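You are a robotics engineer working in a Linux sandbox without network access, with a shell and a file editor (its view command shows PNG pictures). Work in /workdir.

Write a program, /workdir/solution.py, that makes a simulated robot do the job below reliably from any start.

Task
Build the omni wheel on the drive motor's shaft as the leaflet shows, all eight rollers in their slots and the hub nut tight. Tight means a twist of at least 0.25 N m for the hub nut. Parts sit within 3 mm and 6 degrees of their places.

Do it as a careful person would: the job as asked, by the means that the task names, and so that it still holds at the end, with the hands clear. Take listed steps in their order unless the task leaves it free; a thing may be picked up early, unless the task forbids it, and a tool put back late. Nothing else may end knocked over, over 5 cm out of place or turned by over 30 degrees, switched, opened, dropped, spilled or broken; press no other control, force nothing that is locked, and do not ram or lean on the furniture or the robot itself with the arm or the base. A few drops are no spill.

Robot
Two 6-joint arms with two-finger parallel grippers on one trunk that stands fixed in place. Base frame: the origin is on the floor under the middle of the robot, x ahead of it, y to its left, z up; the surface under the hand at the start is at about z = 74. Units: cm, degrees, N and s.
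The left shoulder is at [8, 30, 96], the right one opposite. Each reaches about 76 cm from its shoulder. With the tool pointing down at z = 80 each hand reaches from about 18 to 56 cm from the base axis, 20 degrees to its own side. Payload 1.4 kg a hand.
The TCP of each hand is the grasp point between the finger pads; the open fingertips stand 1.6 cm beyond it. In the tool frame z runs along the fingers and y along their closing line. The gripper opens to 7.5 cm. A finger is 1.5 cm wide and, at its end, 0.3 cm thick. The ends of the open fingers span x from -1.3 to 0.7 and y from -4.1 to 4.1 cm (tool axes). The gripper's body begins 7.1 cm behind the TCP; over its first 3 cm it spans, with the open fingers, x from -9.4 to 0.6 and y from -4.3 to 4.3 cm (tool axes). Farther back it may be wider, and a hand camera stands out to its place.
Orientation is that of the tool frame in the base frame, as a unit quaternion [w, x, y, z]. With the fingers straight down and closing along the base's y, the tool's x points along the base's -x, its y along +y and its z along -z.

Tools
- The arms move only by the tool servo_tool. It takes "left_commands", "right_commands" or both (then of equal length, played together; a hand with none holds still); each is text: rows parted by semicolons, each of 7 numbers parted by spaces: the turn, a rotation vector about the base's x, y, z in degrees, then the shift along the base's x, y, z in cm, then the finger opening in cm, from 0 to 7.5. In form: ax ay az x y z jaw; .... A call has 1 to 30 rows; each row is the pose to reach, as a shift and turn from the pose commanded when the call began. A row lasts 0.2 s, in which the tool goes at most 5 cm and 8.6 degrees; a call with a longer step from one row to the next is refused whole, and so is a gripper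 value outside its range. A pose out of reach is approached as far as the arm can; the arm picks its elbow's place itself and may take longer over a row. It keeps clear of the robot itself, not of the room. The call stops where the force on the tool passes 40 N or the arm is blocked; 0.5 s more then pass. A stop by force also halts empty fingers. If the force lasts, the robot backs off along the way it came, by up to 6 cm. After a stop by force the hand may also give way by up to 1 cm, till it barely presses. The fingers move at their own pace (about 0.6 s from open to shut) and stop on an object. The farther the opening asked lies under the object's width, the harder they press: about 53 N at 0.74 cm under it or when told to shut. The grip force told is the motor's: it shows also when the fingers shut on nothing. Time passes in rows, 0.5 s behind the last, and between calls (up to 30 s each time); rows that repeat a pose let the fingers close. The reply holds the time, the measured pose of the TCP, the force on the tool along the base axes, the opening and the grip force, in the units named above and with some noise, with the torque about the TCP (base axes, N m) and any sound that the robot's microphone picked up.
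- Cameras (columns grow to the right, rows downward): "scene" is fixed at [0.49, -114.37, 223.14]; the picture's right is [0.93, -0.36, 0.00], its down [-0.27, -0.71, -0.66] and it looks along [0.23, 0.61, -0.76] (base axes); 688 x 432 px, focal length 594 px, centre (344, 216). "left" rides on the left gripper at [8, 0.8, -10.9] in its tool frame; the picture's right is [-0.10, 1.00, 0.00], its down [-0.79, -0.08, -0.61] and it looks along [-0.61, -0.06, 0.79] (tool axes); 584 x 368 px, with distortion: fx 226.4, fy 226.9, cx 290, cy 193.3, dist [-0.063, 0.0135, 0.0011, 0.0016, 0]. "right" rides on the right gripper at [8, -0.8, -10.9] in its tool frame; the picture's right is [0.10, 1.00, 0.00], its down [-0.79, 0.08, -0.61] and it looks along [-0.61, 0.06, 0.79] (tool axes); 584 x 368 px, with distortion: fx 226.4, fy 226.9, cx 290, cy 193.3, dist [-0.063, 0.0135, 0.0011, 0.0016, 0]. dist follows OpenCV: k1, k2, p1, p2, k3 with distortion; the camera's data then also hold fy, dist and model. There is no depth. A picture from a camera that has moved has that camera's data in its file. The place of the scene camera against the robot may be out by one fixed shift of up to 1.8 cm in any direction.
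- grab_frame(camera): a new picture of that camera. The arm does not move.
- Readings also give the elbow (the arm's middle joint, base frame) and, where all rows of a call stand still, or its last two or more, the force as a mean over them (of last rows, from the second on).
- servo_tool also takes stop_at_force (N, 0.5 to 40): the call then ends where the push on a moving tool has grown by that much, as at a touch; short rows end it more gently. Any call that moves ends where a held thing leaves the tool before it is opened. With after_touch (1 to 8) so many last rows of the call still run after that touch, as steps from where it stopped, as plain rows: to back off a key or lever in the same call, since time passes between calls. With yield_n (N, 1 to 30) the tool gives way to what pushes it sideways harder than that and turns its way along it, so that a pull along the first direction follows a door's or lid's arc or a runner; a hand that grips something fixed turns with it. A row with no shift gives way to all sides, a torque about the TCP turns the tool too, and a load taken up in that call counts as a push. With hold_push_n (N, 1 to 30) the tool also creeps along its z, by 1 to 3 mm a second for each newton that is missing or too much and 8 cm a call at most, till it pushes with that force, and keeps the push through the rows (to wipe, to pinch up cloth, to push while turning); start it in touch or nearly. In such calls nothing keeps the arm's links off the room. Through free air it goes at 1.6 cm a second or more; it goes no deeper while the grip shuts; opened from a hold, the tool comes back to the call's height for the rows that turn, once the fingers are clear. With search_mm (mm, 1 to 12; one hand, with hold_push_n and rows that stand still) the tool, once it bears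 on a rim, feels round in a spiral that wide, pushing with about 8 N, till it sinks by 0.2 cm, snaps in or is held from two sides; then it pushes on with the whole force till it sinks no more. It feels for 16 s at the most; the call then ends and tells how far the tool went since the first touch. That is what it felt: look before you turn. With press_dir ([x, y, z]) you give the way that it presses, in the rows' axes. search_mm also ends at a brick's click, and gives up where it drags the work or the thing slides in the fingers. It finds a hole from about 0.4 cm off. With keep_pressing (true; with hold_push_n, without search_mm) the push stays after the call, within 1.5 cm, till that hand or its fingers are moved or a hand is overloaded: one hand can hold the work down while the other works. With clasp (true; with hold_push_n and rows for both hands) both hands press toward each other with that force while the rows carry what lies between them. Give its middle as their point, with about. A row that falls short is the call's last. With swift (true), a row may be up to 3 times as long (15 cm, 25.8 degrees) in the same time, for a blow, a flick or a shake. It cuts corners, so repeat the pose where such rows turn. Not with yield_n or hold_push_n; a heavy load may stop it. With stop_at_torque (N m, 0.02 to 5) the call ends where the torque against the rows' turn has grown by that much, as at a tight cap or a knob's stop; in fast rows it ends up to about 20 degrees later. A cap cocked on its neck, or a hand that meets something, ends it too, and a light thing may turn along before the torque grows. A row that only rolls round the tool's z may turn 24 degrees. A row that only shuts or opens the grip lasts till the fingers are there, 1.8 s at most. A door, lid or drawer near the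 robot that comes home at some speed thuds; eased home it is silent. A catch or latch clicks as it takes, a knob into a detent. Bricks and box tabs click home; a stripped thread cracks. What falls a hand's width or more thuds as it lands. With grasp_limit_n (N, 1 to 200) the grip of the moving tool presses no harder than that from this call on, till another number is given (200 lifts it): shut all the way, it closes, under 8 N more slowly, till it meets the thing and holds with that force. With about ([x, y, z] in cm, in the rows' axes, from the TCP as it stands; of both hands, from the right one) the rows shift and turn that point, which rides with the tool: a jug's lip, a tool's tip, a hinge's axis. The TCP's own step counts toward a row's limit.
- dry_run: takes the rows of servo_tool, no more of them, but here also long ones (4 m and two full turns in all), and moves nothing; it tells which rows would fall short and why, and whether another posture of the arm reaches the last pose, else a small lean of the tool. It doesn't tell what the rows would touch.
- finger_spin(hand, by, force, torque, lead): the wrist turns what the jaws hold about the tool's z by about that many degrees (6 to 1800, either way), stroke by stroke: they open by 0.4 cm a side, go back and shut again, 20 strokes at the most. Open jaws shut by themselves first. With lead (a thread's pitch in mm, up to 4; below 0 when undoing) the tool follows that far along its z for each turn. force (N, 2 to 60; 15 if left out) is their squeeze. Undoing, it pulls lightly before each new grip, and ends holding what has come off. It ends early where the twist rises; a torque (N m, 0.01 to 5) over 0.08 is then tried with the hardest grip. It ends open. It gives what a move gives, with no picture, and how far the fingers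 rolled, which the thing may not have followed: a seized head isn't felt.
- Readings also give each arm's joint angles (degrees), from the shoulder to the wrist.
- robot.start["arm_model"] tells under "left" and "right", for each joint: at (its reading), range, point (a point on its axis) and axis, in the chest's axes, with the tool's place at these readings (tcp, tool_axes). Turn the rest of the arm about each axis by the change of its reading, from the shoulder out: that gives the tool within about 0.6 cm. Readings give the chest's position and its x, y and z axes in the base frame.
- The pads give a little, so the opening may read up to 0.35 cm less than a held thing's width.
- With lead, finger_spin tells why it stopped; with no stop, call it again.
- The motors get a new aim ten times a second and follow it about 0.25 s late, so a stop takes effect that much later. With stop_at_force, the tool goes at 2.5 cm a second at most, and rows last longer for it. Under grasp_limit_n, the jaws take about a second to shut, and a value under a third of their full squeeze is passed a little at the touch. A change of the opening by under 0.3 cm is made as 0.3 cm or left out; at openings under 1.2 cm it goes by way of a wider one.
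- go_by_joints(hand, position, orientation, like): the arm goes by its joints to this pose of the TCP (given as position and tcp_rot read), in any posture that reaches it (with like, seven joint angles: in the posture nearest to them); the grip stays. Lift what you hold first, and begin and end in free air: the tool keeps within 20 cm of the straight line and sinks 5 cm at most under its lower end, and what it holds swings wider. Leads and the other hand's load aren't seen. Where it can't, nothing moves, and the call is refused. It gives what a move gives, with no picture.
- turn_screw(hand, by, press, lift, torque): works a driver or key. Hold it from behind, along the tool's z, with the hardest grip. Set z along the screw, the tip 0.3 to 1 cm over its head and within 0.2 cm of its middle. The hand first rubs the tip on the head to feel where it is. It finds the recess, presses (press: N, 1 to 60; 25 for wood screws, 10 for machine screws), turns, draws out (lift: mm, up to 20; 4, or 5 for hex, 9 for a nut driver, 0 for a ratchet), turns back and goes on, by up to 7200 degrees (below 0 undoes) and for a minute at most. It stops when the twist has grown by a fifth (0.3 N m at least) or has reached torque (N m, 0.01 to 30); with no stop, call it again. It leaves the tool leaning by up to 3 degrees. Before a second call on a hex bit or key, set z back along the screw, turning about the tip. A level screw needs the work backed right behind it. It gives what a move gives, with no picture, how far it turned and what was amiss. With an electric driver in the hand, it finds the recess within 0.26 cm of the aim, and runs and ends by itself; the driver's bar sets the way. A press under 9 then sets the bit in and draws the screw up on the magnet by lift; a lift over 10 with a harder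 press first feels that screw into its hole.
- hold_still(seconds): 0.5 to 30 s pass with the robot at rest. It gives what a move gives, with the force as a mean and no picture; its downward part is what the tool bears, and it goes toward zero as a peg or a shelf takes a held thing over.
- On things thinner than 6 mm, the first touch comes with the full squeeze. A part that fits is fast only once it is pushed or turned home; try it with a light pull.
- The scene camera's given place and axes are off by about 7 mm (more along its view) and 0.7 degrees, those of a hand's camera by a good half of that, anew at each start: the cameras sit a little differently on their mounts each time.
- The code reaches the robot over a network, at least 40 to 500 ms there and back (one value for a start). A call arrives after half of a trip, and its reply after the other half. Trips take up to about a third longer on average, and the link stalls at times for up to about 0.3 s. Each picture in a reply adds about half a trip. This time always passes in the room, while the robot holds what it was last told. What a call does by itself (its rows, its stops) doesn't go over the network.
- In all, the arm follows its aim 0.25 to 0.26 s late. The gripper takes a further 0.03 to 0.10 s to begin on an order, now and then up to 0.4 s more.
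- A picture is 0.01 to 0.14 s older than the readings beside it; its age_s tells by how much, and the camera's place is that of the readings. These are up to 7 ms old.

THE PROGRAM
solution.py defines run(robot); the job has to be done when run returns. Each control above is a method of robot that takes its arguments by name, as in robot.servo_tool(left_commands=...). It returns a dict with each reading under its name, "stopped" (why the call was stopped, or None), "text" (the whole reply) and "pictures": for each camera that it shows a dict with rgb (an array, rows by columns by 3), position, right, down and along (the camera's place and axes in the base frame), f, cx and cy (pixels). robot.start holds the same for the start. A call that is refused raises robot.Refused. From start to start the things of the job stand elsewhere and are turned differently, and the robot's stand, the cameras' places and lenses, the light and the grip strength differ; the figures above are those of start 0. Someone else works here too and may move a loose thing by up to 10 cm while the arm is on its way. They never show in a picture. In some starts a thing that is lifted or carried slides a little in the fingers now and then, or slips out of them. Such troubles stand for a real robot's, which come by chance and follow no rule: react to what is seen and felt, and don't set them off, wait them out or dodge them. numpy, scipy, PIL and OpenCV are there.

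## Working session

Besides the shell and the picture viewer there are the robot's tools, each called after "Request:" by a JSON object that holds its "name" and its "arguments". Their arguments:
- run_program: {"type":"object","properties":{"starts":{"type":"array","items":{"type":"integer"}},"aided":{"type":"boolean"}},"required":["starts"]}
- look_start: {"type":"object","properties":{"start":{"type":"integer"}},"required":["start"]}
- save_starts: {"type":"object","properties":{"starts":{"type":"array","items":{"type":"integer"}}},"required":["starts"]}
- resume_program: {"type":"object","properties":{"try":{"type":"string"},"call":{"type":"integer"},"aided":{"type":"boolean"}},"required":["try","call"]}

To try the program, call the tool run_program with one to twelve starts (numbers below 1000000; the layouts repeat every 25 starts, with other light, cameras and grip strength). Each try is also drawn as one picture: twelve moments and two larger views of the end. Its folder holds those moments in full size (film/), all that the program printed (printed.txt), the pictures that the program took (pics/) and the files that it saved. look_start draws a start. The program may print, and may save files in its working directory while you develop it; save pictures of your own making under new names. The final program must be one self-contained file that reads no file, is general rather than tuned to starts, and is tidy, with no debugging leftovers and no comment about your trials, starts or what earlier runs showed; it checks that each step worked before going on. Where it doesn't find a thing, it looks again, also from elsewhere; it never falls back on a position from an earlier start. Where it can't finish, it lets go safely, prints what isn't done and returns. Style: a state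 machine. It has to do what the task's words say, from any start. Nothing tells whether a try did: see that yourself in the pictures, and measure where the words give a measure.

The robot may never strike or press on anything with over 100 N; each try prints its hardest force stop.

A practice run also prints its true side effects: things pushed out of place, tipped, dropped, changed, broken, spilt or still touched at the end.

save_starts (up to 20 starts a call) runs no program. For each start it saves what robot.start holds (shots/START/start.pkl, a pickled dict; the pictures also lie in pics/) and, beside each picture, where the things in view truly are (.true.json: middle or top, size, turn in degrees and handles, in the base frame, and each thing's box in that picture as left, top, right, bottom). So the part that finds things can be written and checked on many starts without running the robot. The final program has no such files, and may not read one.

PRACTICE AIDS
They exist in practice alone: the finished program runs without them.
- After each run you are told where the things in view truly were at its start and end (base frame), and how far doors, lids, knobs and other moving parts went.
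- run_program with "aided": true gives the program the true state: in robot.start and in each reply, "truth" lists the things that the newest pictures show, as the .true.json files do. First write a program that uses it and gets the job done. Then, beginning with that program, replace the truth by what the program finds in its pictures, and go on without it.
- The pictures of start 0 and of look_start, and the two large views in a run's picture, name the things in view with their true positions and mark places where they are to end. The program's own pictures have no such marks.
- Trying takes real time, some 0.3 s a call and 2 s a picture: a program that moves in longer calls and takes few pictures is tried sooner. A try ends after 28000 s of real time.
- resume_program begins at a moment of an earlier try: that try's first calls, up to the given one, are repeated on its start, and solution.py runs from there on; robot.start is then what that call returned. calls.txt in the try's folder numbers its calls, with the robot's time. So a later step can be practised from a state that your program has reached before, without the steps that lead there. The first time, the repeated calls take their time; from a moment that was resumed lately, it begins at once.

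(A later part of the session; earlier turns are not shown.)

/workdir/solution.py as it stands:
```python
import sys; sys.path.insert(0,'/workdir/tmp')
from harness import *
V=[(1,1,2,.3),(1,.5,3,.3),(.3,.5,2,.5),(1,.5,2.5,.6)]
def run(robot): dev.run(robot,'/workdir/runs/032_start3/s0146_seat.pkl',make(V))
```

```bash
cd /workdir; cat src/d_arm.py
```

```text
# ---------------------------------------------------------------- arms

class Arm:
    """One arm: its kinematics, the error of its readings, and moves that allow for friction."""

    UPPER, FORE, WRIST = 26.4, np.hypot(24.5, 6.0), 7.4
    BEND = np.degrees(np.arctan2(6.0, 24.5))
    WRIST_TO_TCP = shift(4.4, 0, 16.63)
    LOW = np.array([-100.0, -40.0, 27.0, -86.0, -80.0, -115.0])
    HIGH = np.array([100.0, 100.0, 160.0, 86.0, 80.0, 115.0])
    BACKLASH = np.array([0.17, 0, 0, 0.12, 0.12, 0.12])       # how far a link trails its motor
    FRICTION = np.array([0.45, 1.25, 0.52, 0.72, 0.72, 0.72])   # how far a link trails its aim
    STIFFNESS = np.radians([80.0, 80.0, 80.0, 10.0, 10.0, 10.0])   # N m for each degree
    LEVER = np.array([0.9, 0.9, 0.6, 0.4, 0.3, 0.15])         # cm at the tool for each degree

    def __init__(self, robot, name):
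        self.robot, self.name = robot, name
        self.side = 1 if name == 'left' else -1
        self.base = np.array([6.0, 30.0 * self.side, 96.0])
        self.error = np.zeros(12)             # offsets of the joints, the base and the tool
        self.sag, self.friction = np.array([0, -0.2, 0, 0, 0, 0]), self.FRICTION
        self.held, self.held_width = None, 0.0
        self.gain = np.ones(3)
        self.q = self.aim = self.backward(self.read_pose(robot.start))
        self.jaw = 7.5
        self.take_readings(robot.start)
        self.given_mount = inv(self.read_pose(robot.start)) @ View(robot.start['pictures'][name]).pose
        self.mount = self.given_mount

    def forward(self, q):
        a = np.moveaxis(q, -1, 0)
        return (shift(*self.base) @ rot(2, a[0]) @ shift(2.0) @ rot(1, a[1]) @ shift(0, 0, self.UPPER)
                @ rot(1, a[2] - self.BEND) @ shift(0, 0, self.FORE) @ rot(1, a[3] + self.BEND)
                @ shift(0, 0, self.WRIST) @ DOWN @ rot(0, a[4]) @ rot(2, a[5]) @ DOWN @ self.WRIST_TO_TCP)

    def backward(self, T):
        """Joint angles for a pose; a pose out of reach gives an elbow beyond its limit."""
        T = T @ inv(self.WRIST_TO_TCP)
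        x, y, z = np.moveaxis(T[..., :3, 3] - self.base, -1, 0)
        azimuth = np.arctan2(y, x)
        M = rot(2, -np.degrees(azimuth)) @ T @ DOWN
        pitch = np.arctan2(M[..., 0, 2], M[..., 2, 2])
        r, z = np.hypot(x, y) - 2 + self.WRIST * np.sin(pitch), z + self.WRIST * np.cos(pitch)
        c = (r * r + z * z - self.UPPER ** 2 - self.FORE ** 2) / (2 * self.UPPER * self.FORE)
        e = np.arccos(np.clip(c, -1, 1))
        shoulder = np.arctan2(r, z) - np.arctan2(self.FORE * np.sin(e), self.UPPER + self.FORE * np.cos(e))
        elbow = e + np.radians(self.BEND)
        return np.degrees(np.stack([azimuth, shoulder, elbow, np.pi + pitch - shoulder - elbow,
                                    np.arcsin(np.clip(-M[..., 1, 2], -1, 1)),
                                    np.arctan2(M[..., 1, 0], M[..., 1, 1])], -1))

    def true_pose(self, q, error=None):
        e = self.error if error is None else error
        return shift(*e[6:9]) @ self.forward(q + e[:6]) @ shift(*e[9:])

    def joints(self, T):
        """The readings at which the tool truly has pose T."""
        e = self.error
        return self.backward(shift(*-e[6:9]) @ T @ shift(*-e[9:])) - e[:6]

    def room(self, q):
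        """Degrees left to the nearest joint limit."""
        return np.minimum(q - self.LOW, self.HIGH - q).min(-1)

    @property
    def pose(self):
        return self.true_pose(self.q)

    def read_pose(self, reply):
        w, x, y, z = reply[self.name + '_tcp_rot']
        return frame(Rotation.from_quat([x, y, z, w]).as_matrix(), reply[self.name + '_position'])

    def take_readings(self, reply):
        self.motors = self.backward(self.read_pose(reply))
        self.q = np.clip(self.q, self.motors - self.BACKLASH, self.motors + self.BACKLASH)
        self.width, self.twist = reply[self.name + '_width'], reply[self.name + '_torque'][2]
        if self.held:
            self.held.pose = self.pose @ self.held.grip

    @property
    def slipped(self):
        return self.held is not None and self.width < self.held_width - 0.8

    def play(self, aims, rest=0, **options):
        """Sends joint aims as rows, then rests on the last; tells whether all of them ran."""
        aims = [row for a, b in zip([self.aim, *aims], aims) for row in self.between(a, b, 4.5)] + [aims[-1]] * rest
        for first in range(0, len(aims), 30):
            batch = np.array(aims[first:first + 30])
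            rows = gap(self.forward(batch), self.forward(self.aim))
            text = ';'.join(' '.join('%.3f' % v for v in (*row, self.jaw)) for row in rows)
            reply = self.robot.servo_tool(**{self.name + '_commands': text}, **options)
            self.take_readings(reply)
            self.aim = self.motors if reply['stopped'] else batch[-1]
            if self.slipped:
                raise Setback('the %s slipped out of the fingers' % self.held.shape.name)
            if reply['stopped']:
                return False
        return True

    def between(self, start, end, stride):
        """Joint aims from start to end, no more than stride cm apart."""
        poses = self.forward(np.linspace(start, end, 9))
        steps = gap(poses[1:], poses[:-1])
        count = 8 * max(norm(steps[:, 3:]).max() / stride, norm(steps[:, :3]).max() / min(2.5 * stride, 7.5))
        return list(np.linspace(start, end, int(count) + 2)[1:])

    def lead(self, start, end):
        """How far the aims must lead the joints to bring them from start to rest at end."""
        return self.sag + self.friction * np.clip((end - start) * self.LEVER / 0.02, -1, 1)

    def ramp(self, start, end, lead, stride):
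        """Aims that first build up the lead, so that all joints set off together, and then take them to the end."""
        return [start + lead] + self.between(start + lead, end + lead, stride)

    def sweep(self, waypoints, rest=3):
        """Runs through the waypoints without feedback."""
        legs = [leg for leg in zip([self.q] + waypoints, waypoints) if np.ptp(leg, axis=0).max() > 0.05]
        aims = [aim for leg in legs for aim in self.ramp(*leg, self.lead(*leg), 3.5)] or [self.aim]
        if not self.play(aims, rest):
            raise Setback('the %s arm was stopped on its way' % self.name)
        for start, end in legs:
            self.q = np.where(np.abs(end - start) > 0.8, self.motors - np.sign(end - start) * self.BACKLASH, self.q)

    def glide(self, T):
        """Goes straight to a nearby pose in free air, learning how far the joints stay off their aims."""
        goal = self.joints(T)
        if self.room(goal) < -1:
            raise Setback('the %s arm cannot reach there' % self.name)
        way = np.sign(goal - self.q) * (np.abs(goal - self.q) > 0.25)
        lead = np.where(way != 0, self.sag + way * self.friction, self.aim - self.q)
        if not self.play(self.ramp(self.q, np.where(way != 0, goal, self.q), lead, 0.8), 3):
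            raise Setback('the %s arm was stopped on its way' % self.name)
        short = np.clip(goal - self.q, -0.5, 0.5)
        self.sag = np.clip(self.sag + 0.15 * short * (way != 0), -1, 1)
        self.friction = np.clip(self.friction + 0.15 * short * way, 0.4 * self.FRICTION, 2 * self.FRICTION)

    def jacobian(self, point):
        """Shift of a point of the tool for one degree of each joint."""
        return 100 * (carry(self.true_pose(self.q + 0.01 * np.eye(6)), point) - carry(self.pose, point))

    def give(self, point, force):
        """How far the aims must lead the joints to bear on a point of the tool with a force."""
        return np.degrees(self.jacobian(point)) @ force / 100 / self.STIFFNESS

    def trim(self, point, goal, tolerance, slack):
        """Creeps with the finest joints till a point of the tool is at the goal, its height within slack."""
        fine = [0, 2, 3]
        for _ in range(6):
            miss = goal - carry(self.pose, point)
            miss[2] -= np.clip(miss[2], -slack, slack)
            if norm(miss) < tolerance:
                return
            J, want = self.jacobian(point)[fine], np.zeros(6)
            want[fine] = np.linalg.solve(J @ J.T + 0.002 * np.eye(3), J @ miss)
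            way, size = np.sign(want), np.minimum(np.abs(want), 1.0)
            stuck = self.friction - way * (self.aim - self.q - self.sag)
            if (stuck[fine] < -0.8).any():
                return      # something is in the way
            self.play([self.aim + way * np.minimum(3 * size, 0.8 * np.maximum(stuck, 0) + 0.7 * size)], 2)

    def swung_up(self, T, rise):
        """The pose from which the shoulder alone lowers the tool to pose T."""
        swing = np.degrees(rise / (norm(T[:2, 3] - self.base[:2]) - 2))
        return self.true_pose(self.joints(T) - swing * np.eye(6)[1])

    def dip(self, point, height, force):
        """Lowers a point of the tool with the shoulder alone, so that friction cannot lead it aside."""
        aim = self.aim.copy()
        aim[1] = (self.q + self.sag + self.friction + self.give(point, -force * UP))[1]
        aim[1] += (height - carry(self.pose, point)[2]) / self.jacobian(point)[1, 2]
        self.play(self.between(self.aim, aim, 0.45), 2)

    def bear(self, point, steps):
        """Goes through steps of a tool pose and a force, with which a point of the tool bears on what it meets."""
        aims, q = [], self.q
        for T, force in steps:
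            goal, push = self.joints(T), self.give(point, force)
            lead = self.sag + push + self.friction * np.clip((goal - q) / 0.15 + push / 0.3, -1, 1)
            aims, q = aims + self.ramp(q, goal, lead, 0.3) + [goal + lead] * 2, goal
        self.play(aims)

    def relax(self):
        """Takes all push off whatever the tool touches."""
        self.play(self.between(self.aim, self.q + self.sag, 0.6), 1)

    def shut(self, force=200):
        self.jaw = 0.0
        self.play([self.aim], 2, grasp_limit_n=force)

    def hold(self, part, grip):
        self.held, self.held_width, part.grip, part.cradle = part, self.width, grip, None

    def let_go(self, opening):
        if self.held:
            self.held.grip, self.held = None, None
        self.relax()
        self.jaw = opening
        self.play([self.aim], 2)

    def snap(self):
        view = View(self.robot.grab_frame(camera=self.name)['pictures'][self.name], self.gain)
        view.arm, view.q, view.width = self, self.q, self.width
        return self.place_view(view)

    def place_view(self, view):
        """Gives a picture the camera's true pose and marks what the hand covers."""
        tool = self.true_pose(view.q)
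        view.pose = tool @ self.mount
        view.fingers = [Thing(shape, tool @ shift(0, side * view.width / 2)) for shape, side in zip(FINGERS, (1, -1))]
        view.palm = view.outline([], [carry(tool, PALM)]) > 0
        view.hand = cv2.dilate(view.outline(view.fingers) | view.palm, np.ones((5, 5))) > 0
        view.hidden = cv2.dilate(view.outline([self.held] if self.held else []), np.ones((5, 5))) > 0
        view.hidden |= cv2.dilate(view.hand.astype(np.uint8), np.ones((3, 3))) > 0
        return view

    def calibrate_camera(self, views):
        """Sets the white balance by the table top and the camera's place on the hand by its fingers."""
        pixels = np.mgrid[10:views[0].size[0] - 10:8, 10:views[0].size[1] - 10:8].reshape(2, -1).T
        wood = []
        for view in views:
            spot = view.ground(pixels, TABLE)[:, :2]
            u, v = pixels[view.open_at(pixels) & ((spot > BENCH[0] + 5) & (spot < BENCH[1] - 5)).all(1)].T
            wood.append(view.rgb[v, u])
        wood = np.vstack(wood)
        light = wood.sum(1, keepdims=True) + 1
        gain = COLOURS[WOOD] / np.median(wood / light, 0) / np.median(light)
        self.gain = self.gain * gain
        for view in views:
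            view.rgb *= gain.astype(np.float32)
        for ranges in ((16, 10, 6, 3, 2.1), (4, 3, 2.1, 2.1)):
            shifts, weights = [], []
            for view in views:
                tool = self.true_pose(view.q)
                base = cv2.dilate(view.palm.astype(np.uint8), np.ones((21, 21))) > 0
                fit = Fit(view, view.fingers, [], view.fingers[0].pose, spread(0.1, 0.5), ranges, base)
                shifts.append(carry(inv(tool) @ fit.motion @ tool, [0, 0, 0.5]) - [0, 0, 0.5])
                weights.append(fit.quality)
            good = np.array(weights) >= np.median(weights)
            self.mount = shift(*-np.median(np.array(shifts)[good], 0)) @ self.mount
            for view in views:
                self.place_view(view)
```

```bash
cd /workdir; cat src/f_plan.py src/e_bench.py
```

```text
# ---------------------------------------------------------------- planning

def hand_points():
    """Points of the hand: x, y, z, the finger they move with, and the clearance they need."""
    points = []
    for z in (1.6, 1.25, 0.9, 0.5, 0.1, -0.35, -0.8, -1.5, -2.2, -3.0, -3.8, -4.6, -5.3):
        back, front, thickness = (np.interp(-z, -FINGER_SECTIONS[:, 0], FINGER_SECTIONS[:, k]) for k in (1, 2, 3))
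        for x, y, side in product(np.linspace(back, front, 6), (0, thickness), (1, -1)):
            points.append((x, side * y, z, side, 0.06 + 0.06 * (1.6 - z)))
    points += [(x, y, -7.2, 0, 1.0) for x in np.linspace(-9, 0.6, 7) for y in np.linspace(-6, 6, 9)]
    points += [(8.8, 0, -11.9, 0, 2.8), (5.5, 0, -14, 0, 2.0), (-4.4, 0, -13, 0, 5.0), (-4.4, 0, -17, 0, 5.0)]
    return np.array(points)


HAND = hand_points()
STAND = Thing(Shape('stand', [(box(-20, 17, -50, 50, 80, 91), DARK)]), np.eye(4))    # with room to see past it


def clearance(poses, opening, obstacles, most, load=None):
    """How much more room than it needs the hand has at each pose, up to most."""
    points, needs = HAND[:, :3] + HAND[:, 3:4] * [0, opening / 2, 0], HAND[:, 4]
    if load:
        extra = carry(load.grip, load.shape.edges[::max(1, len(load.shape.edges) // 250), :3])
        points, needs = np.vstack([points, extra]), np.r_[needs, np.zeros(len(extra))]
    points, needs = carry(poses, points).reshape(-1, 3), np.tile(needs, len(poses))
    room = np.minimum(points[:, 2] - TABLE - needs, most)
    for thing in [STAND, *obstacles]:
        if (norm(poses[:, :3, 3] - thing.place) < thing.shape.radius + 23).any():
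            room = np.minimum(room, thing.shape.distance(carry(inv(thing.pose), points), needs + most) - needs)
    return room.reshape(len(poses), -1).min(1)


def backed_off(poses, distance):
    """Tool poses drawn back as nearly upward as the fingers can slide off what is between them."""
    closing = poses[..., :3, 1]
    way = unit(UP - closing * closing[..., 2:])
    return shift(*np.moveaxis(way * distance, -1, 0)) @ poses


def pinch(lean, height, inset):
    """Tool pose that pinches a part's axis at a height, the inset from the fingertips, leaning along its x."""
    return shift(0, 0, height) @ rot(1, -lean) @ DOWN @ shift(0.025 + 0.354 * inset, 0, inset - 1.6)


def tip_inset(lean, depth):
    """The inset at which the leaning fingertips end the given depth under the pinch."""
    s, c = np.sin(np.radians(lean)), np.cos(np.radians(lean))
    return (depth - 0.66 * np.abs(s)) / (c + 0.354 * s)


def nut_grip(lean):
    return pinch(lean, 1.15, tip_inset(lean, 0.8))


@dataclass(eq=False)
class Handling:
    """How a kind of part is held and seated. Heights count from its seat.

    The fits are closer than the arm can aim. So a part is set down slanted and a little aside,
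    dragged till its low edge catches, and only then levelled and pressed home.
    """
    width: float              # between the fingers
    opening: float            # of the jaws on their way to it
    release: float            # of the jaws on letting go
    grips: np.ndarray         # tool poses in the part's frame
    grip_costs: np.ndarray
    turns: np.ndarray         # turns of the part that make no difference
    hover: float              # above this height it moves freely
    entry: float              # at this height the close fit begins
    home: float               # below this height it is seated
    slopes: np.ndarray        # the sides that may be slanted down
    slant: float
    aside: float              # along the slope
    drag: float               # the force that takes it back from there
    sink: float               # how far it then goes in before it is levelled
    push: float               # the force that presses it home
    rest: float = 0.0         # at this height it is let go
    turn_costs: object = 0.0

    def rate(self, arm, pose, grips, obstacles, opening, rise):
        """For each grip, the cost of holding a part at this pose in the best way, and the turn that takes."""
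        tools = pose @ self.turns[None] @ grips[:, None]
        room = np.minimum(arm.room(arm.joints(tools)), arm.room(arm.joints(shift(0, 0, rise) @ tools)))
        cost = np.where(room > 1.5, np.maximum(12 - room, 0) ** 2 / 50 + self.turn_costs, np.inf)
        free = np.full(cost.shape, 0.2)
        for distance in (0.1, 1.0, 2.5):
            alive = np.isfinite(cost) & (free > -0.3)
            if alive.any():
                poses = backed_off(tools[alive], distance)
                free[alive] = np.minimum(free[alive], clearance(poses, opening, obstacles, 0.2))
        cost += np.where(free > -0.3, 40 * (0.2 - free) ** 2, np.inf)
        return cost.min(1), self.turns[cost.argmin(1)]

    def rate_taking(self, arm, part, bench):
        obstacles = bench.things() if part.shape in (HALF, COVER) else bench.things(part)
        return self.rate(arm, part.pose, self.grips, obstacles, self.opening, 2.5)

    def rate_seating(self, arm, parts, seat, grips, bench):
        pose = bench.seat_pose(seat)
        itself = [Thing(parts[0].shape, pose)] if parts[0].shape in (HALF, COVER) else []
        return self.rate(arm, pose, grips, bench.things(*parts) + itself, self.release, self.hover)

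    def is_home(self, offset):
        return norm(offset[:2]) < 0.35 and -0.5 < offset[2] < self.home


LEANS = np.arange(-10.0, 51.0, 5.0)
LEAN_COSTS = ((LEANS - 16) / 18) ** 2
ROLLS = np.arange(-36.0, 37.0, 3.0)
QUARTERS = rot(2, 90.0 * np.arange(4))
DIAGONALS = unit(np.array([(1, 1, 0), (1, -1, 0), (-1, 1, 0), (-1, -1, 0)], float))
HANDLING = {
    HALF: Handling(
        width=2.55, opening=4.2, release=3.8, turns=QUARTERS,
        grips=pinch(LEANS, 2.1, tip_inset(LEANS, 0.78)), grip_costs=LEAN_COSTS,
        hover=STUD_TOP - COLLAR + 0.7, entry=SQUARE_TOP - COLLAR, home=0.45,
        slopes=DIAGONALS, slant=5, aside=0.3, drag=3, sink=0.4, push=6),
    ROLLER: Handling(
        width=2.45, opening=3.6, release=3.15,
        turns=np.vstack([rot(0, ROLLS), rot(2, 180.0) @ rot(0, ROLLS)]), turn_costs=np.tile((ROLLS / 16) ** 2, 2),
        grips=np.vstack([pinch(LEANS, 0, 0.8), pinch(LEANS, 0, 0.55)]), grip_costs=np.r_[LEAN_COSTS, LEAN_COSTS + 1],
        hover=2.6, entry=1.37, home=0.25,
        slopes=np.array([(1.0, 0, 0), (-1, 0, 0)]), slant=7, aside=-0.25, drag=1.5, sink=0.9, push=2.5),
    COVER: Handling(
        width=5.1, opening=6.6, release=6.2, turns=QUARTERS,
        grips=np.vstack([rot(2, turn) @ pinch(LEANS, 1.3, tip_inset(LEANS, 0.62)) for turn in (0.0, 45.0)]),
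        grip_costs=np.tile(LEAN_COSTS, 2), hover=STUD_TOP - COLLAR - HUB + 1.3, entry=BOSS_TOP - HUB, home=0.25,
        slopes=DIAGONALS, slant=5, aside=0.45, drag=3, sink=0.4, push=6),
    NUT: Handling(
        width=4.65, opening=6.4, release=6.4, turns=rot(2, 30.0 * np.arange(12)),
        grips=nut_grip(LEANS), grip_costs=LEAN_COSTS,
        hover=3.4, entry=STUD_TOP - COLLAR - HUB - COVER_HEIGHT, rest=0.8, home=1.2,
        slopes=DIAGONALS, slant=7, aside=0.25, drag=2, sink=0.4, push=3),
}


class Job:
    """One part's way into a seat, or onto the table if the seat is None: the arm and how it takes hold."""

    def __init__(self, cost, arm, part, seat, grip, turn):
        self.cost, self.arm, self.part, self.seat, self.grip = cost, arm, part, seat, grip
        self.handling = HANDLING[part.shape]
        self.turn_from, self.turn_to = turn, np.eye(4)
        self.slopes, self.slope = [], np.zeros(3)

    @property
    def grasp(self):
        return self.part.pose @ self.turn_from @ self.grip


def plan_job(bench, arms, last_arm, failures):
    """The next job: the hardest of those that the next step takes, as its neighbours would make it harder."""
    seats = bench.next_seats()
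    parts = [part for part in bench.loose if part.shape is SEATS[seats[0]][0]]
    parts = [part for part in parts if part.place[2] > TABLE + 5] or parts      # what lies on the wheel goes first
    way, jobs, relays = HANDLING[parts[0].shape], {}, {}
    whims = np.random.default_rng(sum(failures.values())).random(len(way.grips))       # a new try takes a new grip
    for arm in arms:
        seatings = [way.rate_seating(arm, parts, seat, way.grips, bench)[0] + 2 * failures[arm.name, seat]
                    for seat in seats]
        for i, part in enumerate(parts):
            takings, turns = way.rate_taking(arm, part, bench)
            for j, (seat, seating) in enumerate([*zip(seats, seatings), (None, 0)]):
                costs = takings + seating + way.grip_costs + min(failures[arm.name, seat], 2) * whims
                k = costs.argmin()
                best, key = (jobs, (i, j)) if seat else (relays, i)
                if key not in best or costs[k] < best[key].cost:
                    best[key] = Job(costs[k], arm, part, seat, way.grips[k], turns[k])
    costs = np.minimum([[jobs[i, j].cost for j in range(len(seats))] for i in range(len(parts))], 100)
    pairs = list(zip(*linear_sum_assignment(costs)))
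    direct = [jobs[pair] for pair in pairs if np.isfinite(jobs[pair].cost)]
    if direct:
        return max(direct, key=lambda job: min(job.cost, 5) + 1.5 * (job.arm is last_arm))
    return min((relays[i] for i, _ in pairs), key=lambda job: job.cost)


def plan_stroke(arms, seat_pose):
    """The arm and the tool poses, from the nut, of the longest clockwise stroke."""
    best = (-np.inf, None, None)
    for arm, lean in product(arms, np.arange(0.0, 41.0, 5.0)):
        tools = rot(2, np.arange(360, -360, -6.4)) @ nut_grip(lean)
        room = arm.room(arm.joints(shift(0, 0, [[0], [3.5]]) @ seat_pose @ tools)).min(0)
        for first, end in np.flatnonzero(np.diff(np.r_[0, room > 4, 0])).reshape(-1, 2):
            count = min(end - first, 29)
            first += (end - first - count) // 2
            merit = count - abs(lean - 10) / 5 + min(room[first:first + count].min(), 12) / 6
            if count > 5 and merit > best[0]:
                best = (merit, arm, tools[first:first + count])
    if best[1] is None:
        raise Setback('no arm can turn the nut')
    return best[1:]


def raised(arm, q, height):
    """Joints that lift the tool to a height, drawing it in and leaning it only as far as need be."""
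    T = arm.true_pose(q)
    if T[2, 3] >= height:
        return q
    plane = shift(*T[:3, 3]) @ rot(2, q[0])
    pull, lean = np.array(sorted(product(range(0, 21, 2), range(0, 41, 5)), key=lambda c: 2 * c[0] + c[1]), float).T
    options = arm.joints(plane @ shift(-pull, 0, height - T[2, 3]) @ rot(1, -lean) @ inv(plane) @ T)
    return options[np.argmax(np.minimum(arm.room(options), 3))]


def route(arm, goal, obstacles):
    """Waypoints of the lowest way to the goal joints that keeps well clear of things."""
    best = (-np.inf, None)
    for height in TABLE + np.array([8, 11, 15, 20, 26]):
        waypoints = [raised(arm, arm.q, height), raised(arm, goal, height), goal]
        legs = zip([arm.q] + waypoints, waypoints)
        poses = arm.true_pose(np.array([q for start, end in legs for q in arm.between(start, end, 1.2)]))
        free = clearance(poses, max(arm.width, arm.jaw), obstacles, 2.0, arm.held)
        ends = np.minimum(norm(poses[:, :3, 3] - poses[0, :3, 3]) + 2 * free[0],
                          norm(poses[:, :3, 3] - poses[-1, :3, 3]) + 2 * free[-1])
        spare = (free - np.minimum(0.5 * ends - 0.5, 1.8)).min()
        if spare >= 0:
            return waypoints
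        best = max(best, (spare, waypoints), key=lambda option: option[0])
    return best[1]


def station(arm, bearing, reach, height, lean):
    """Joints that put the tool at a bearing (outward) and a reach from the arm's base."""
    at = shift(*arm.base[:2]) @ rot(2, 1.0 * bearing * arm.side) @ shift(reach, 0, height)
    return arm.joints(at @ rot(1, -1.0 * lean) @ DOWN)


def viewpoint(arm, target, obstacles, distance, side=0.0, slant=30.0, roll=0.0):
    """Joints from which the camera sees the target, about as asked: how far, from which side and how steeply."""
    offsets = np.array(list(product((0, -4, 4, 8, 13), range(-60, 61, 15), (0, -10, 10, 20, 30), (0, -20, 20))), float)
    far, turn, lean, twist = (offsets + [distance, side, slant, roll]).T
    bearing = np.degrees(np.arctan2(*(target - arm.base)[1::-1]))
    camera = shift(*target) @ rot(2, bearing + turn) @ rot(1, -lean) @ rot(2, twist) @ shift(0, 0, far)
    tools = camera @ rot(1, 17.0) @ DOWN @ shift(*-arm.mount[:3, 3])
    q = arm.joints(tools)
    cost = ((offsets / [4, 25, 12, 25]) ** 2).sum(1) + np.where((arm.room(q) > 3) & (tools[:, 0, 3] < 64), 0, np.inf)
    order = np.argsort(cost)[:min(40, np.isfinite(cost).sum())]
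    clear = order[clearance(tools[order], 7.5, obstacles, 2.5, arm.held) > 2] if len(order) else order
    return q[clear[0]] if len(clear) else None


# ---------------------------------------------------------------- finding things

AREAS = {HALF: (25, 170), COVER: (25, 170), NUT: (9, 50), MOTOR: (60, 400), CRADLE: (60, 330), ROLLER: (2.5, 45)}
GOOD_FIT = 0.55
ROLLER_SEATS = ['roller %d' % (k + 1) for k in range(8)]
SEATS = {'half': (HALF, np.eye(4)), **{seat: (ROLLER, slot) for seat, slot in zip(ROLLER_SEATS, SLOTS)},
         'cover': (COVER, shift(0, 0, HUB)), 'nut': (NUT, shift(0, 0, HUB + COVER_HEIGHT))}     # in order of assembly


def new_group(shape, pose=np.eye(4)):
    """A thing, and if it is a cradle also the rollers in it."""
    group = [Thing(shape, pose)]
    for seat in CRADLE_SEATS if shape is CRADLE else ():
        group.append(Thing(ROLLER, pose @ seat))
        group[-1].cradle = group[0]
    return group


def sightings(view, group, known, sigma):
    """Fits of a group that stands on the table to the patches of its colour."""
    shape, found = group[0].shape, []
    period = {HALF: 45, COVER: 45, NUT: 1}.get(shape, shape.period)     # of its rough outline
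    for spot in view.blobs(shape.colours[0], *AREAS[shape], known):
        reach = (7 if shape is MOTOR else 3) * view.focal[0] / norm(spot - view.eye)
        turns = range(0, period, 9 if period < 90 else 15)
        score, pose = view.match(shape, shift(*spot[:2], TABLE), turns, int(np.clip(reach, 6, 70)))
        if score > 0.2:
            score, pose = view.match(shape, pose, [-5, -2, 0, 2, 5], 8)
        if score > 0.3:
            others = {HALF: [45.0], COVER: [45.0], NUT: [10.0, 20.0], CRADLE: [180.0] * (len(group) < 5)}
            poses = pose @ rot(2, np.array([0.0] + others.get(shape, [])))
            fit = best_fit(view, group, known, poses, sigma, 1, ranges=(8, 5, 3, 2))
            fit.score, fit.relative = score + fit.quality, inv(view.pose) @ fit.pose
            if fit.quality > GOOD_FIT and fit.score > 1.25:
                found.append(fit)
    return found


def stray_sightings(view, part, known):
    """Fits of a part that may have fallen onto something to the patches of its colour."""
    shape, found = part.shape, []
    for spot in view.blobs(shape.colours[0], AREAS[shape][0] / 2, AREAS[shape][1] * 2, known):
        places = []
        for rise in (0, 1.5, COLLAR, COLLAR + 2):
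            place = view.eye + (spot - view.eye) * (view.eye[2] - part.table_height - rise) / (view.eye[2] - spot[2])
            if rise == 0 or any(t.shape.distance(carry(inv(t.pose), [place - 2 * UP]), 3)[0] < 2.5 for t in known):
                places.append(place)
        turns = rot(2, np.arange(0, shape.period, min(shape.period / 6, 30.0)))
        poses = [shift(*place) @ turn for place in places for turn in turns]
        fit = best_fit(view, [part], known, poses, spread([8, 8, 20], 1.0), 1, ranges=(12, 8, 6, 4, 3, 2, 2))
        fit.score = fit.evidence
        if fit.quality > 0.65 and fit.seen > 10:
            found.append(fit)
    return found


def clusters(fits, shape, count):
    """Groups the sightings of a shape by place; gives the best groups, each with its best sighting first."""
    groups = []
    for fit in sorted((f for f in fits if f.shape is shape), key=lambda f: -f.score * min(f.seen, 150)):
        fit.pose = fit.view.pose @ fit.relative
        near = [g for g in groups if norm(g[0].pose[:2, 3] - fit.pose[:2, 3]) < min(9, 2 * shape.radius)]
        if near:
            near[0].append(fit)
        else:
            groups.append([fit])
    return sorted(groups, key=lambda g: -sum(f.score * min(f.seen, 150) for f in g))[:count]


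def calibrate(arms, groups):
    """Finds the arms' errors that make all sightings of each thing agree on one level pose; gives these poses."""
    fits = [f for group in groups for f in group]
    owner = np.array([k for k, group in enumerate(groups) for _ in group])
    readings = np.array([f.view.q for f in fits])
    in_tool = np.array([f.view.arm.mount @ f.relative for f in fits])
    period = np.array([45.0 if f.shape in (HALF, COVER) else f.shape.period for f in fits])
    weights = np.array([np.linalg.cholesky(inv(4 * inv(f.information + 0.01 * np.eye(6)) + spread(0.3, 0.07))).T
                        for f in fits])
    usual = np.tile([1.5, 2, 2, 3, 3, 3, 1.5, 1.5, 1.5, 0.08, 0.08, 0.25], 2)

    def misses(x):
        seen = in_tool.copy()
        for arm, error in zip(arms, x[:24].reshape(2, 12)):
            own = [f.view.arm is arm for f in fits]
            seen[own] = arm.true_pose(readings[own], error) @ in_tool[own]
        px, py, turn = x[24:].reshape(-1, 3)[owner].T
        miss = gap(seen, shift(px, py, TABLE) @ rot(2, heading(seen) - wrap(heading(seen) - turn, period)))
        miss = np.einsum('nij,nj->ni', weights, miss)
        return np.r_[(miss / (1 + (miss ** 2).sum(1, keepdims=True) / 12) ** 0.25).ravel(), x[:24] / usual]

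    places = [(*g[0].pose[:2, 3], heading(g[0].pose)) for g in groups]
    x = least_squares(misses, np.r_[arms[0].error, arms[1].error, np.ravel(places)], max_nfev=25).x
    for arm, error in zip(arms, x[:24].reshape(2, 12)):
        arm.error = error
    return [shift(px, py, TABLE) @ rot(2, turn) for px, py, turn in x[24:].reshape(-1, 3)]


class Bench:
    """What is known of the things. Each look corrects it for the arm that took the picture."""

    COUNTS = {MOTOR: 1, HALF: 1, COVER: 1, CRADLE: 2, NUT: 1}

    def __init__(self):
        self.motor, self.cradles, self.loose, self.mounted = None, [], [], {}
        self.missing = []       # groups of things, each at its last known place

    def things(self, *but):
        known = [self.motor, *self.cradles, *self.loose, *self.mounted.values()]
        return [t for t in known if t and t.grip is None and t not in but]

    def add(self, group):
        self.cradles += [t for t in group if t.shape is CRADLE]
        self.loose += [t for t in group if t.shape is not CRADLE]

    def lose(self, group):
        self.cradles = [t for t in self.cradles if t not in group]
        self.loose = [t for t in self.loose if t not in group]
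        self.mounted = {seat: t for seat, t in self.mounted.items() if t not in group}
        self.missing.append(group)

    def group(self, part):
        """The cradle and all in it if the part lies in one, else the part alone."""
        return [part.cradle, *(t for t in self.loose if t.cradle is part.cradle)] if part.cradle else [part]

    def seat_pose(self, seat):
        base = self.mounted['half'].pose if 'half' in self.mounted else self.motor.pose @ shift(0, 0, COLLAR)
        return base @ SEATS[seat][1]

    def offset(self, seat, pose):
        """Where a pose is from a seat, along the base axes."""
        return pose[:3, 3] - self.seat_pose(seat)[:3, 3]

    def next_seats(self):
        """The empty seats of the leaflet's next step."""
        empty = [seat for seat in SEATS if seat not in self.mounted]
        return [seat for seat in empty if SEATS[seat][0] is SEATS[empty[0]][0]]

    def free_spots(self, part):
        """Poses on the table, well away from all things, that both arms can reach."""
        spots = np.array(sorted(product(range(28, 53, 4), range(-32, 33, 4), [TABLE + 0.3]),
                                key=lambda spot: np.hypot(spot[0] - 36, spot[1])))
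        need = part.shape.radius + 4
        free = norm(spots - self.motor.place) > need + HALF.radius
        for thing in self.things():
            free &= thing.shape.distance(carry(inv(thing.pose), spots), need) >= need
        return [shift(x, y, part.table_height) @ rot(2, turn) for x, y, _ in spots[free] for turn in (0.0, 60.0, 120.0)]

    def map_out(self, arms, views, fits):
        """Calibrates the arms by the sightings and lists where the things are."""
        groups = [group for shape, count in self.COUNTS.items() for group in clusters(fits, shape, count)]
        if not groups or groups[0][0].shape is not MOTOR:
            raise Setback('the motor is not to be seen')
        found = [new_group(group[0].shape, pose) for group, pose in zip(groups, calibrate(arms, groups))]
        for view in views:
            view.arm.place_view(view)
        self.motor, self.cradles, self.loose, self.missing = found[0][0], [], [], []
        for group in found[1:]:
            self.add(group)
        for shape, count in self.COUNTS.items():
            for _ in range(count - sum(group[0].shape is shape for group in found)):
                self.lose(new_group(shape, self.motor.pose))

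    def see_held(self, view):
        """Notes how the held part lies in the fingers, where it can slide and pivot."""
        arm, part = view.arm, view.arm.held
        slides = product((0, -0.7, 0.7), (0, -0.7, 0.7), (0.0, -18.0, 18.0))
        poses = [arm.pose @ shift(x, 0, z + 1) @ rot(1, pivot) @ shift(0, 0, -1) @ part.grip for x, z, pivot in slides]
        sigma = spread([1, 4, 8 if part.shape is NUT else 1.5], [0.25, 0.05, 0.25], arm.pose)
        others, options = view.fingers + self.things(), dict(ranges=(10, 6, 4, 3, 2, 2), hidden=view.hand)
        fit = best_fit(view, [part], others, poses[:1], sigma, 1, **options)
        if fit.seen > 14 and fit.quality < 0.6:
            slid = best_fit(view, [part], others, poses[1:], sigma, 1, **options)
            fit = slid if slid.quality > 0.6 and slid.evidence > fit.evidence + 4 else fit
        if fit.seen > 14 and fit.quality > 0.45:
            part.pose, part.grip = fit.pose, inv(arm.pose) @ fit.pose
            arm.place_view(view)

    def see_wheel(self, view):
        """Corrects where the motor and all on it are; tells whether they were seen."""
        wheel = [part for seat, part in self.mounted.items() if seat != 'nut'] or [self.motor]
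        prior = level(wheel[0].pose, TABLE + COLLAR * bool(self.mounted))
        poses = shift([0, 1, -1, 0, 0], [0, 0, 0, 1, -1]) @ prior
        fit = best_fit(view, wheel, self.things(*wheel), poses, spread([0.5, 0.5, 2], [0.6, 0.6, 0.25]), GOOD_FIT)
        if fit.quality > 0.45:
            fit.adopt([self.motor, *self.mounted.values()])
        return fit.quality > 0.45

    def see_loose(self, view, group):
        """Corrects where a loose part or a cradle lies; tells whether it was seen."""
        first = group[0]
        if abs(first.place[2] - first.table_height) < 0.7 and tilt(first.pose) < 4:
            prior, sigma = level(first.pose, first.table_height), spread([0.5, 0.5, 6], [0.6, 0.6, 0.2])
        else:
            prior, sigma = first.pose, spread(5, 0.4)
        poses = shift([0, 1, -1, 0, 0], [0, 0, 0, 1, -1]) @ prior @ rot(2, np.array([0.0, 10, -10, 10, -10]))
        fit = best_fit(view, group, self.things(*group), poses, sigma, 0.7)
        if fit.quality > GOOD_FIT:
            fit.adopt(group)
        return fit.quality > GOOD_FIT

    def see_mounted(self, view, seat):
        """The fit of a mounted part by itself."""
        part = self.mounted[seat]
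        turn, move = ([0.5, 4, 4], [0.08, 0.3, 0.3]) if part.shape is ROLLER else ([1, 1, 6], [0.1, 0.1, 0.3])
        poses = part.pose @ shift(0, 0, [0, 0.5]) @ rot(2, np.array([0, 15.0 * (part.shape is NUT)]))
        sigma = spread(turn, move, part.pose)
        return best_fit(view, [part], self.things(part), poses, sigma, 0.8, ranges=(8, 5, 3, 2, 2))

    def spot(self, view, group):
        """Fits that may be the missing group, the likeliest first."""
        fits = [] if group[0].shape is ROLLER else sightings(view, group, self.things(), spread([1, 1, 5], [1, 1, 0.3]))
        if not fits and group[0].shape is not CRADLE:
            fits = stray_sightings(view, group[0], self.things())
        return sorted(fits, key=lambda fit: -fit.score)
```

```bash
cd /workdir; cat dev.py; sed -i 's/s0146_seat/s0142_seat/' solution.py; cat src/b_shapes.py
```

```text
"""logging wrapper around omni.py"""
import sys,os,pickle,time,traceback,json
sys.path.insert(0,'/workdir')
from dbg import *
LOG=open('dev.txt','w'); CALLS=[]; STATE={'n':0,'t':0,'truth':None,'last':{}}; STATS=Counter()
def log(*a): print(*a,file=LOG,flush=True)
def f2(v): return '['+' '.join('%.2f'%x for x in np.ravel(v))+']'
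class Rec:
    def __init__(s,r): s.r=r; s.start=r.start; s.Refused=r.Refused; CALLS.append(('start',None,r.start))
    def __getattr__(s,name):
        def call(**kw):
            try: out=getattr(s.r,name)(**kw)
            except s.Refused as e: log('** REFUSED',STATE['n'],e); raise
            STATE['n']+=1; STATE['t']=out.get('time',STATE['t'])
            if name!='grab_frame': STATE['last']=out
            CALLS.append((name,kw,{k:v for k,v in out.items()}))
            if out.get('stopped'): log('    !! stopped',STATE['n'],out['stopped'])
            for line in out.get('text','').split('\n'):
                if 'sound' in line.lower() or 'heard' in line.lower(): log('    !!',STATE['n'],line)
            if name=='grab_frame': STATE['truth']=out.get('truth')
            return out
        return call
B=[None]; VIEW=[None,[]]
def flush():
    v,fits=VIEW
    if v is not None: cv2.imwrite('v%04d.jpg'%v.n,draw(v,fits)[:600,:,::-1],[cv2.IMWRITE_JPEG_QUALITY,80])
    VIEW[:]=[None,[]]
def wrapm(cls,name,after,before=None):
    f=getattr(cls,name,None)
    if f is None: return
    def g(self,*a,**k):
        if before: before(self,*a,**k)
        r=f(self,*a,**k); after(self,r,*a,**k); return r
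    g.__name__=name; setattr(cls,name,g)
def where(arm):
    b=B[0]; L=STATE['last']; s='f%s w%.2f tw%.2f'%(L.get(arm.name+'_wrist_force'),arm.width,arm.twist)
    if arm.held and b.job and b.job.seat:
        S=b.bench.seat_pose(b.job.seat); g=gap(arm.held.pose,S@b.job.turn_to)
        if norm(g[3:])<8: s='off%s rot%s '%(f2(g[3:]@S[:3,:3]),f2(g[:3]@S[:3,:3]))+s
    return s
NAMES={ROLLER:'roller',HALF:'slotted wheel half',COVER:'wheel cover',NUT:'hub nut',CRADLE:'roller cradle'}
def snapped(arm,v):
    flush(); v.n=STATE['n']; VIEW[0]=v
    T=STATE['truth']; b=B[0]; bench=b.bench
    part,seat=(b.job.part,b.job.seat) if b.job else (bench.mounted.get('nut'),'nut')
    if T and part:
        T=T['things'] if isinstance(T,dict) else T
        H=[t for t in T if t['name']=='slotted wheel half']
        P=sorted([t for t in T if t['name']==NAMES[part.shape]],key=lambda t:norm(t['centre']-part.place))
        if P:
            s='   truth %s yaw %s tilt %s'%(P[0]['centre'],P[0]['yaw'],P[0]['tilt'])
            if H and 'half' in bench.mounted and seat:
                h=heading(bench.mounted['half'].pose)
                S=shift(*H[0]['centre'])@shift(0,0,-1.4)@rot(2,h+wrap(H[0]['yaw']-h,90))@SEATS[seat][1]
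                o=carry(inv(S),P[0]['centre'])-[0,0,{ROLLER:0,COVER:.88,NUT:.88,HALF:1.4}[part.shape]]
                if norm(o)<8: s+=' off'+f2(o)
            log(s)
DEPTH=[0]
def logfit(f,view,group,extra=''):
    if view is VIEW[0] and f.quality>.2: VIEW[1].append(f)
    if B[0].bench.motor and STATE.get('state')!='survey': log('   fit',view.n,group[0].shape.name,'q%.2f n%.0f e%.0f b%.2f'%(f.quality,f.seen,f.evidence,f.bias),f2(gap(f.pose,group[0].pose)),extra)
_bf=omni.best_fit
def bf(view,group,*a,**k):
    DEPTH[0]=0; f=_bf(view,group,*a,**k); logfit(f,view,group,'x%d'%DEPTH[0] if DEPTH[0]>1 else ''); return f
omni.best_fit=bf
def counted(*a,**k): DEPTH[0]+=1
wrapm(Fit,'__init__',counted)
wrapm(Arm,'snap',snapped)
for m in('dip','glide','trim','bear','relax','shut','let_go','sweep'): wrapm(Arm,m,lambda a,r,*x,m=m,**k:STATE.get('state')!='survey' and log('  ',m,STATE['n'],where(a)))
def chosen(b,r):
    j=b.job
    if j: log(' job',j.arm.name,j.part.shape.name,f2(j.part.place),'->',j.seat,'cost %.1f lean %.0f'%(j.cost,180-tilt(j.grip)),'roll %.0f'%tilt(j.turn_from))
wrapm(Builder,'choose',chosen)
def seen(b,r):
    log('   => seen',where(b.arm)) if b.arm.held else None
wrapm(Bench,'see_wheel',lambda s,r,v:seen(B[0],r))
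def tally(name):
    def f(b,r,*a): STATS[b.job.part.shape.name.split()[-1],name,bool(r)]+=1; log('  ',name.upper(),r)
    return f
wrapm(Builder,'enter',tally('enter')); wrapm(Builder,'press_home',tally('press'))
wrapm(Builder,'is_seated',lambda b,r,seat,fit:log('   seated',seat,r,f2(b.bench.offset(seat,fit.pose)@b.bench.seat_pose(seat)[:3,:3])))
wrapm(Builder,'survey',lambda b,r:[log(' ',t.shape.name,f2(t.place),'%.1f'%heading(t.pose)) for t in b.bench.things() if t.shape is not ROLLER]+[log(' err',f2(a.error),f2((a.mount-a.given_mount)[:3,3])) for a in b.arms])
def snapshot(b,name):
    for a in b.arms+[b]: a.robot=None
    names={id(v):k for k,v in vars(omni).items() if isinstance(v,Shape)}; names.update({id(h):('H',s.name) for s,h in HANDLING.items()})
    class P(pickle.Pickler):
        def persistent_id(s,o): return names.get(id(o))
    try: P(open('s%04d_%s.pkl'%(STATE['n'],name),'wb')).dump(vars(b))
    finally:
        for a in b.arms+[b]: a.robot=STATE['robot']
def restore(path,robot):
    class U(pickle.Unpickler):
        def persistent_load(s,k): return [h for sh,h in HANDLING.items() if sh.name==k[1]][0] if isinstance(k,tuple) else getattr(omni,k)
    b=Builder(robot) if robot else Builder.__new__(Builder); vars(b).update(U(open(path,'rb')).load())
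    for a in b.arms+[b]: a.robot=robot
    return b
for m in('survey','choose','fetch','carry','seat','release','recover','search','reach_nut','stroke','firm_up','inspect','finish','put_down','flip','nudge'):
    def before(b,*a,m=m):
        STATE['state']=m; log('%s @%d t=%.0f'%(m.upper(),STATE['n'],STATE['t']))
        if m in('choose','carry','seat','recover','firm_up'): snapshot(b,m)
    wrapm(Builder,m,lambda *a:None,before)
_si=Setback.__init__
def si(s,*a): _si(s,*a); log('** SETBACK',STATE['n'],*a); print('@%d'%STATE['n'],end=' ')
Setback.__init__=si
def run(robot,resume=None,body=None):
    r=STATE['robot']=Rec(robot); t=time.time()
    try:
        if resume:
            base=os.path.basename(resume); STATE['n']=int(base[1:5]); b=B[0]=restore(resume,None)
            for a in b.arms+[b]: a.robot=r
            if body: body(b)
            else: b.run(getattr(b,base[6:-4]))
        else:
            b=B[0]=Builder(r); b.run()
    except Exception: log(traceback.format_exc()); print(traceback.format_exc()[-600:])
    flush(); pickle.dump(CALLS,open('calls.pkl','wb'))
    s=' '.join('%s:%d/%d/%d'%(n,STATS[n,'enter',True]+STATS[n,'enter',False],STATS[n,'enter',True],STATS[n,'press',True]) for n in('half','roller','cover','nut'))
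    log('STATS',s); print(s,'real %.0f s'%(time.time()-t))
    log('friction',[f2(a.friction) for a in b.arms],'sag',[f2(a.sag) for a in b.arms])


# ---------------------------------------------------------------- shapes of the things

WOOD, BLUE, YELLOW, RED, GREY, DARK, STEEL = range(7)
COLOURS = np.array([[150, 112, 68], [25, 55, 115], [150, 120, 14], [130, 20, 17],
                    [105, 105, 107], [40, 40, 40], [125, 125, 125]], float)


class Shape:
    """A union of convex solids, each with a colour, and sample points along its edges."""

    def __init__(self, name, solids, period=360.0):
        self.name, self.period = name, period      # it looks the same after a turn by the period
        self.corners = [np.asarray(corners, float) for corners, _ in solids]
        self.colours = np.array([colour for _, colour in solids])
        self.middles = np.array([c.mean(0) for c in self.corners])
        self.radii = np.array([norm(c - m).max() for c, m in zip(self.corners, self.middles)])
        self.low, self.high = np.vstack(self.corners).min(0), np.vstack(self.corners).max(0)
        self.radius = norm(np.vstack(self.corners)).max()
        self.planes, samples = [], []
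        for corners in self.corners:
            hull = ConvexHull(corners)
            faces = hull.equations
            self.planes.append(faces[np.unique(faces.round(4) + 0.0, axis=0, return_index=True)[1]])
            for i, j in product(range(len(faces)), range(3)):
                other = hull.neighbors[i, j]
                if other > i and faces[i, :3] @ faces[other, :3] < 0.99995:
                    a, b = corners[np.delete(hull.simplices[i], j)]
                    length = norm(b - a)
                    count = max(1, round(length / 0.2))
                    samples += [(*a + (b - a) * (k + 0.5) / count, *(b - a) / length, *faces[i, :3],
                                 *faces[other, :3], length / count) for k in range(count)]
        self.edges = self.real_edges(np.array(samples))

    def real_edges(self, edges):
        """Drops the samples on seams between the solids."""
        point, along, first, second = (edges[:, None, k:k + 3] for k in (0, 3, 6, 9))
        angle = (np.arange(16)[:, None] + 0.37) * np.pi / 8
        ring = point + 0.012 * (np.cos(angle) * first + np.sin(angle) * np.cross(along, first))
        filled = (self.distance(ring.reshape(-1, 3), 0.01) < 1e-4).reshape(-1, 16).sum(1)
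        smooth = (first * second).sum((1, 2)) > 0.9
        return edges[np.where(smooth, filled <= 8, (filled <= 7) | ((filled >= 10) & (filled <= 14)))]

    def distance(self, points, reach):
        """A lower bound of the points' signed distance from the shape, good up to reach."""
        result = np.ones(len(points)) * reach
        near = np.flatnonzero(np.maximum(self.low - points, points - self.high).max(1) < reach)
        for planes, middle, radius in zip(self.planes, self.middles, self.radii):
            i = near[norm(points[near] - middle) < radius + np.maximum(result[near], 0)]
            result[i] = np.minimum(result[i], (points[i] @ planes[:, :3].T + planes[:, 3]).max(1))
        return result

    def cast(self, origin, rays):
        """Depth, colour and surface normal where rays from the origin first meet the shape."""
        depth, colour, normal = np.full(len(rays), np.inf), np.full(len(rays), WOOD), np.zeros_like(rays)
        offset = self.middles - origin
        near = (offset ** 2).sum(1) - (rays @ offset.T) ** 2 < self.radii ** 2
        for k in np.flatnonzero(near.any(0)):
            i, planes = np.flatnonzero(near[:, k]), self.planes[k]
            slope = rays[i] @ planes[:, :3].T + 1e-12
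            reach = -(planes[:, :3] @ origin + planes[:, 3]) / slope
            entries = np.where(slope < 0, reach, -np.inf)
            enter, leave = entries.max(1), np.where(slope > 0, reach, np.inf).min(1)
            hit = (enter > 0) & (enter < leave) & (enter < depth[i])
            i = i[hit]
            depth[i], colour[i], normal[i] = enter[hit], self.colours[k], planes[entries[hit].argmax(1), :3]
        return depth, colour, normal


def prism(outline, bottom, top):
    return np.array([[x, y, z] for z in (bottom, top) for x, y in outline], float)


def box(x0, x1, y0, y1, bottom, top):
    return prism([(x0, y0), (x1, y0), (x1, y1), (x0, y1)], bottom, top)


def lathe(*profile, sides=32):
    angles = np.arange(sides) * 2 * np.pi / sides
    return np.array([[r * np.cos(a), r * np.sin(a), z] for r, z in profile for a in angles])


def around(solids, count, colour):
    return [(carry(rot(2, 360 * k / count), solid), colour) for k in range(count) for solid in solids]


def wheel_solids(colour, hole, hub, spoke, heads):
    """A hub with a square hole and eight spokes; heads lists the steps of their ends: from, to, height."""
    arc = [(2.61 * np.cos(a), 2.61 * np.sin(a)) for a in np.linspace(-np.pi / 4, np.pi / 4, 11)]
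    slope = np.tan(np.pi / 8)
    arms = [carry(rot(2, 22.5), box(2.5, 5.6, -0.3, 0.3, 0, spoke))]
    arms += [prism([(a, 1.7), (b, 1.7), (b, b * slope), (a, a * slope)], 0, height) * [1, side, 1]
             for a, b, height in heads for side in (1, -1)]
    return around([prism([(hole, -hole), *arc, (hole, hole)], 0, hub)], 4, colour) + around(arms, 8, colour)


def cradle_solids():
    notches = [-9] + [y + d for y in CRADLE_SEATS[:, 1, 3] for d in (-0.32, 0.32)] + [9]
    wall = [box(1.7, 2.49, -9, 9, 0.6, 1.92)]
    wall += [box(1.7, 2.49, a, b, 1.92, 2.32) for a, b in zip(notches[::2], notches[1::2])]
    return [(box(-3.01, 3.01, -9, 9, 0, 0.6), GREY)] + around(wall, 2, GREY)


def roller_solids():
    """The barrel is a hair under size, as dark things look in a picture."""
    barrel = lathe(*[(1.285 - 0.17 * f * f, 1.535 * f) for f in np.linspace(-1, 1, 7)], sides=24)
    solids = [(barrel, DARK), (lathe((0.65, -1.66), (0.65, 1.66), sides=16), STEEL),
              (lathe((0.25, -2.15), (0.25, 2.15), sides=16), STEEL)]
    return [(corners[:, [2, 0, 1]], colour) for corners, colour in solids]


def nut_solids():
    angles = np.radians(7.5 * np.arange(-2, 3))
    lobe = np.c_[np.cos(angles), np.sin(angles)]
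    wedges = [prism([(0.41, 0.11), (0.41, -0.11), *lobe * (np.c_[[2.22, 2.31, 2.4, 2.31, 2.22]] - bevel)],
                    0.55, NUT_HEIGHT - 0.1 + bevel) for bevel in (0, 0.1)]
    return around([np.vstack(wedges)], 12, RED) + [(lathe((1.65, 0), (1.65, 0.55)), RED)]


def finger_solids(side):
    sections = [[(x, side * y, z) for x in (back, front) for y in (0.024, 0.024 + thickness)]
                for z, back, front, thickness in FINGER_SECTIONS]
    return [(np.array(a + b), DARK) for a, b in zip(sections, sections[1:])]


COLLAR, SQUARE_TOP, STUD_TOP = 7.8, 10.38, 12.68      # heights on the motor
HUB, BOSS_TOP, COVER_HEIGHT, NUT_HEIGHT = 1.17, 2.8, 1.76, 1.75
FINGER_SECTIONS = np.array([(1.6, -0.67, 0.636, 0.277), (-0.8, -2.37, 0.566, 0.712), (-5.3, -5.14, 0.765, 2.37)])
CRADLE_SEATS = shift(0, (np.arange(4) - 1.5) * 4.6, 2.13)
SLOTS = rot(2, 45.0 * np.arange(8)) @ shift(6.0, 0, 0.85) @ rot(2, 90.0)     # a roller's axis is its x

MOTOR = Shape('motor', [
    (box(-4.93, 4.93, -4.93, 4.93, 0, 0.8), GREY), (lathe((2.44, 0.8), (2.44, 4.58)), DARK),
    (lathe((2.7, 4.58), (2.7, 6.6)), STEEL), (lathe((1.77, 6.6), (1.77, COLLAR)), STEEL),
    (np.vstack([box(-0.7, 0.7, -0.7, 0.7, COLLAR, SQUARE_TOP - 0.15),
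                box(-0.56, 0.56, -0.56, 0.56, COLLAR, SQUARE_TOP)]), STEEL),
    (lathe((0.4, SQUARE_TOP), (0.4, STUD_TOP - 0.12), (0.29, STUD_TOP), sides=20), STEEL)], 90)
HALF = Shape('slotted half', [
    *wheel_solids(BLUE, 0.715, HUB, 1.12, [(4.59, 5.72, 1.12), (5.72, 6.29, 0.6), (6.29, 6.65, 1.12)]),
    *around([prism([(0.715, -0.715), (1.3, -1.3), (1.3, 1.3), (0.715, 0.715)], HUB, BOSS_TOP)], 4, BLUE)], 90)
COVER = Shape('cover', wheel_solids(YELLOW, 1.32, COVER_HEIGHT, 0.78, [(4.59, 6.65, 0.78)]), 90)
NUT = Shape('hub nut', nut_solids(), 30)
ROLLER = Shape('roller', roller_solids(), 180)
CRADLE = Shape('cradle', cradle_solids(), 180)
FINGERS = [Shape('finger', finger_solids(side)) for side in (1, -1)]
PALM = box(-9.4, 1.8, -7.2, 7.2, -11.0, -5.0)


class Thing:
    """A shape at a pose."""

    def __init__(self, shape, pose):
        self.shape, self.pose = shape, pose
        self.grip = None        # its pose in the tool's frame while it is held
        self.cradle = None      # the cradle that a roller lies in

    @property
    def place(self):
        return self.pose[:3, 3]

    @property
    def table_height(self):
        """The height of its origin when it lies level on the table."""
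        return TABLE - self.shape.low[2]

    def moved(self, motion):
        return Thing(self.shape, motion @ self.pose)


def cast(things, origin, rays):
    """Depth, colour and surface normal of what the rays meet first."""
    depth, colour, normal = np.full(len(rays), np.inf), np.full(len(rays), WOOD), np.zeros_like(rays)
    for thing in things:
        R = thing.pose[:3, :3]
        d, c, n = thing.shape.cast((origin - thing.place) @ R, rays @ R)
        first = d < depth
        depth[first], colour[first], normal[first] = d[first], c[first], n[first] @ R.T
    return depth, colour, normal
```

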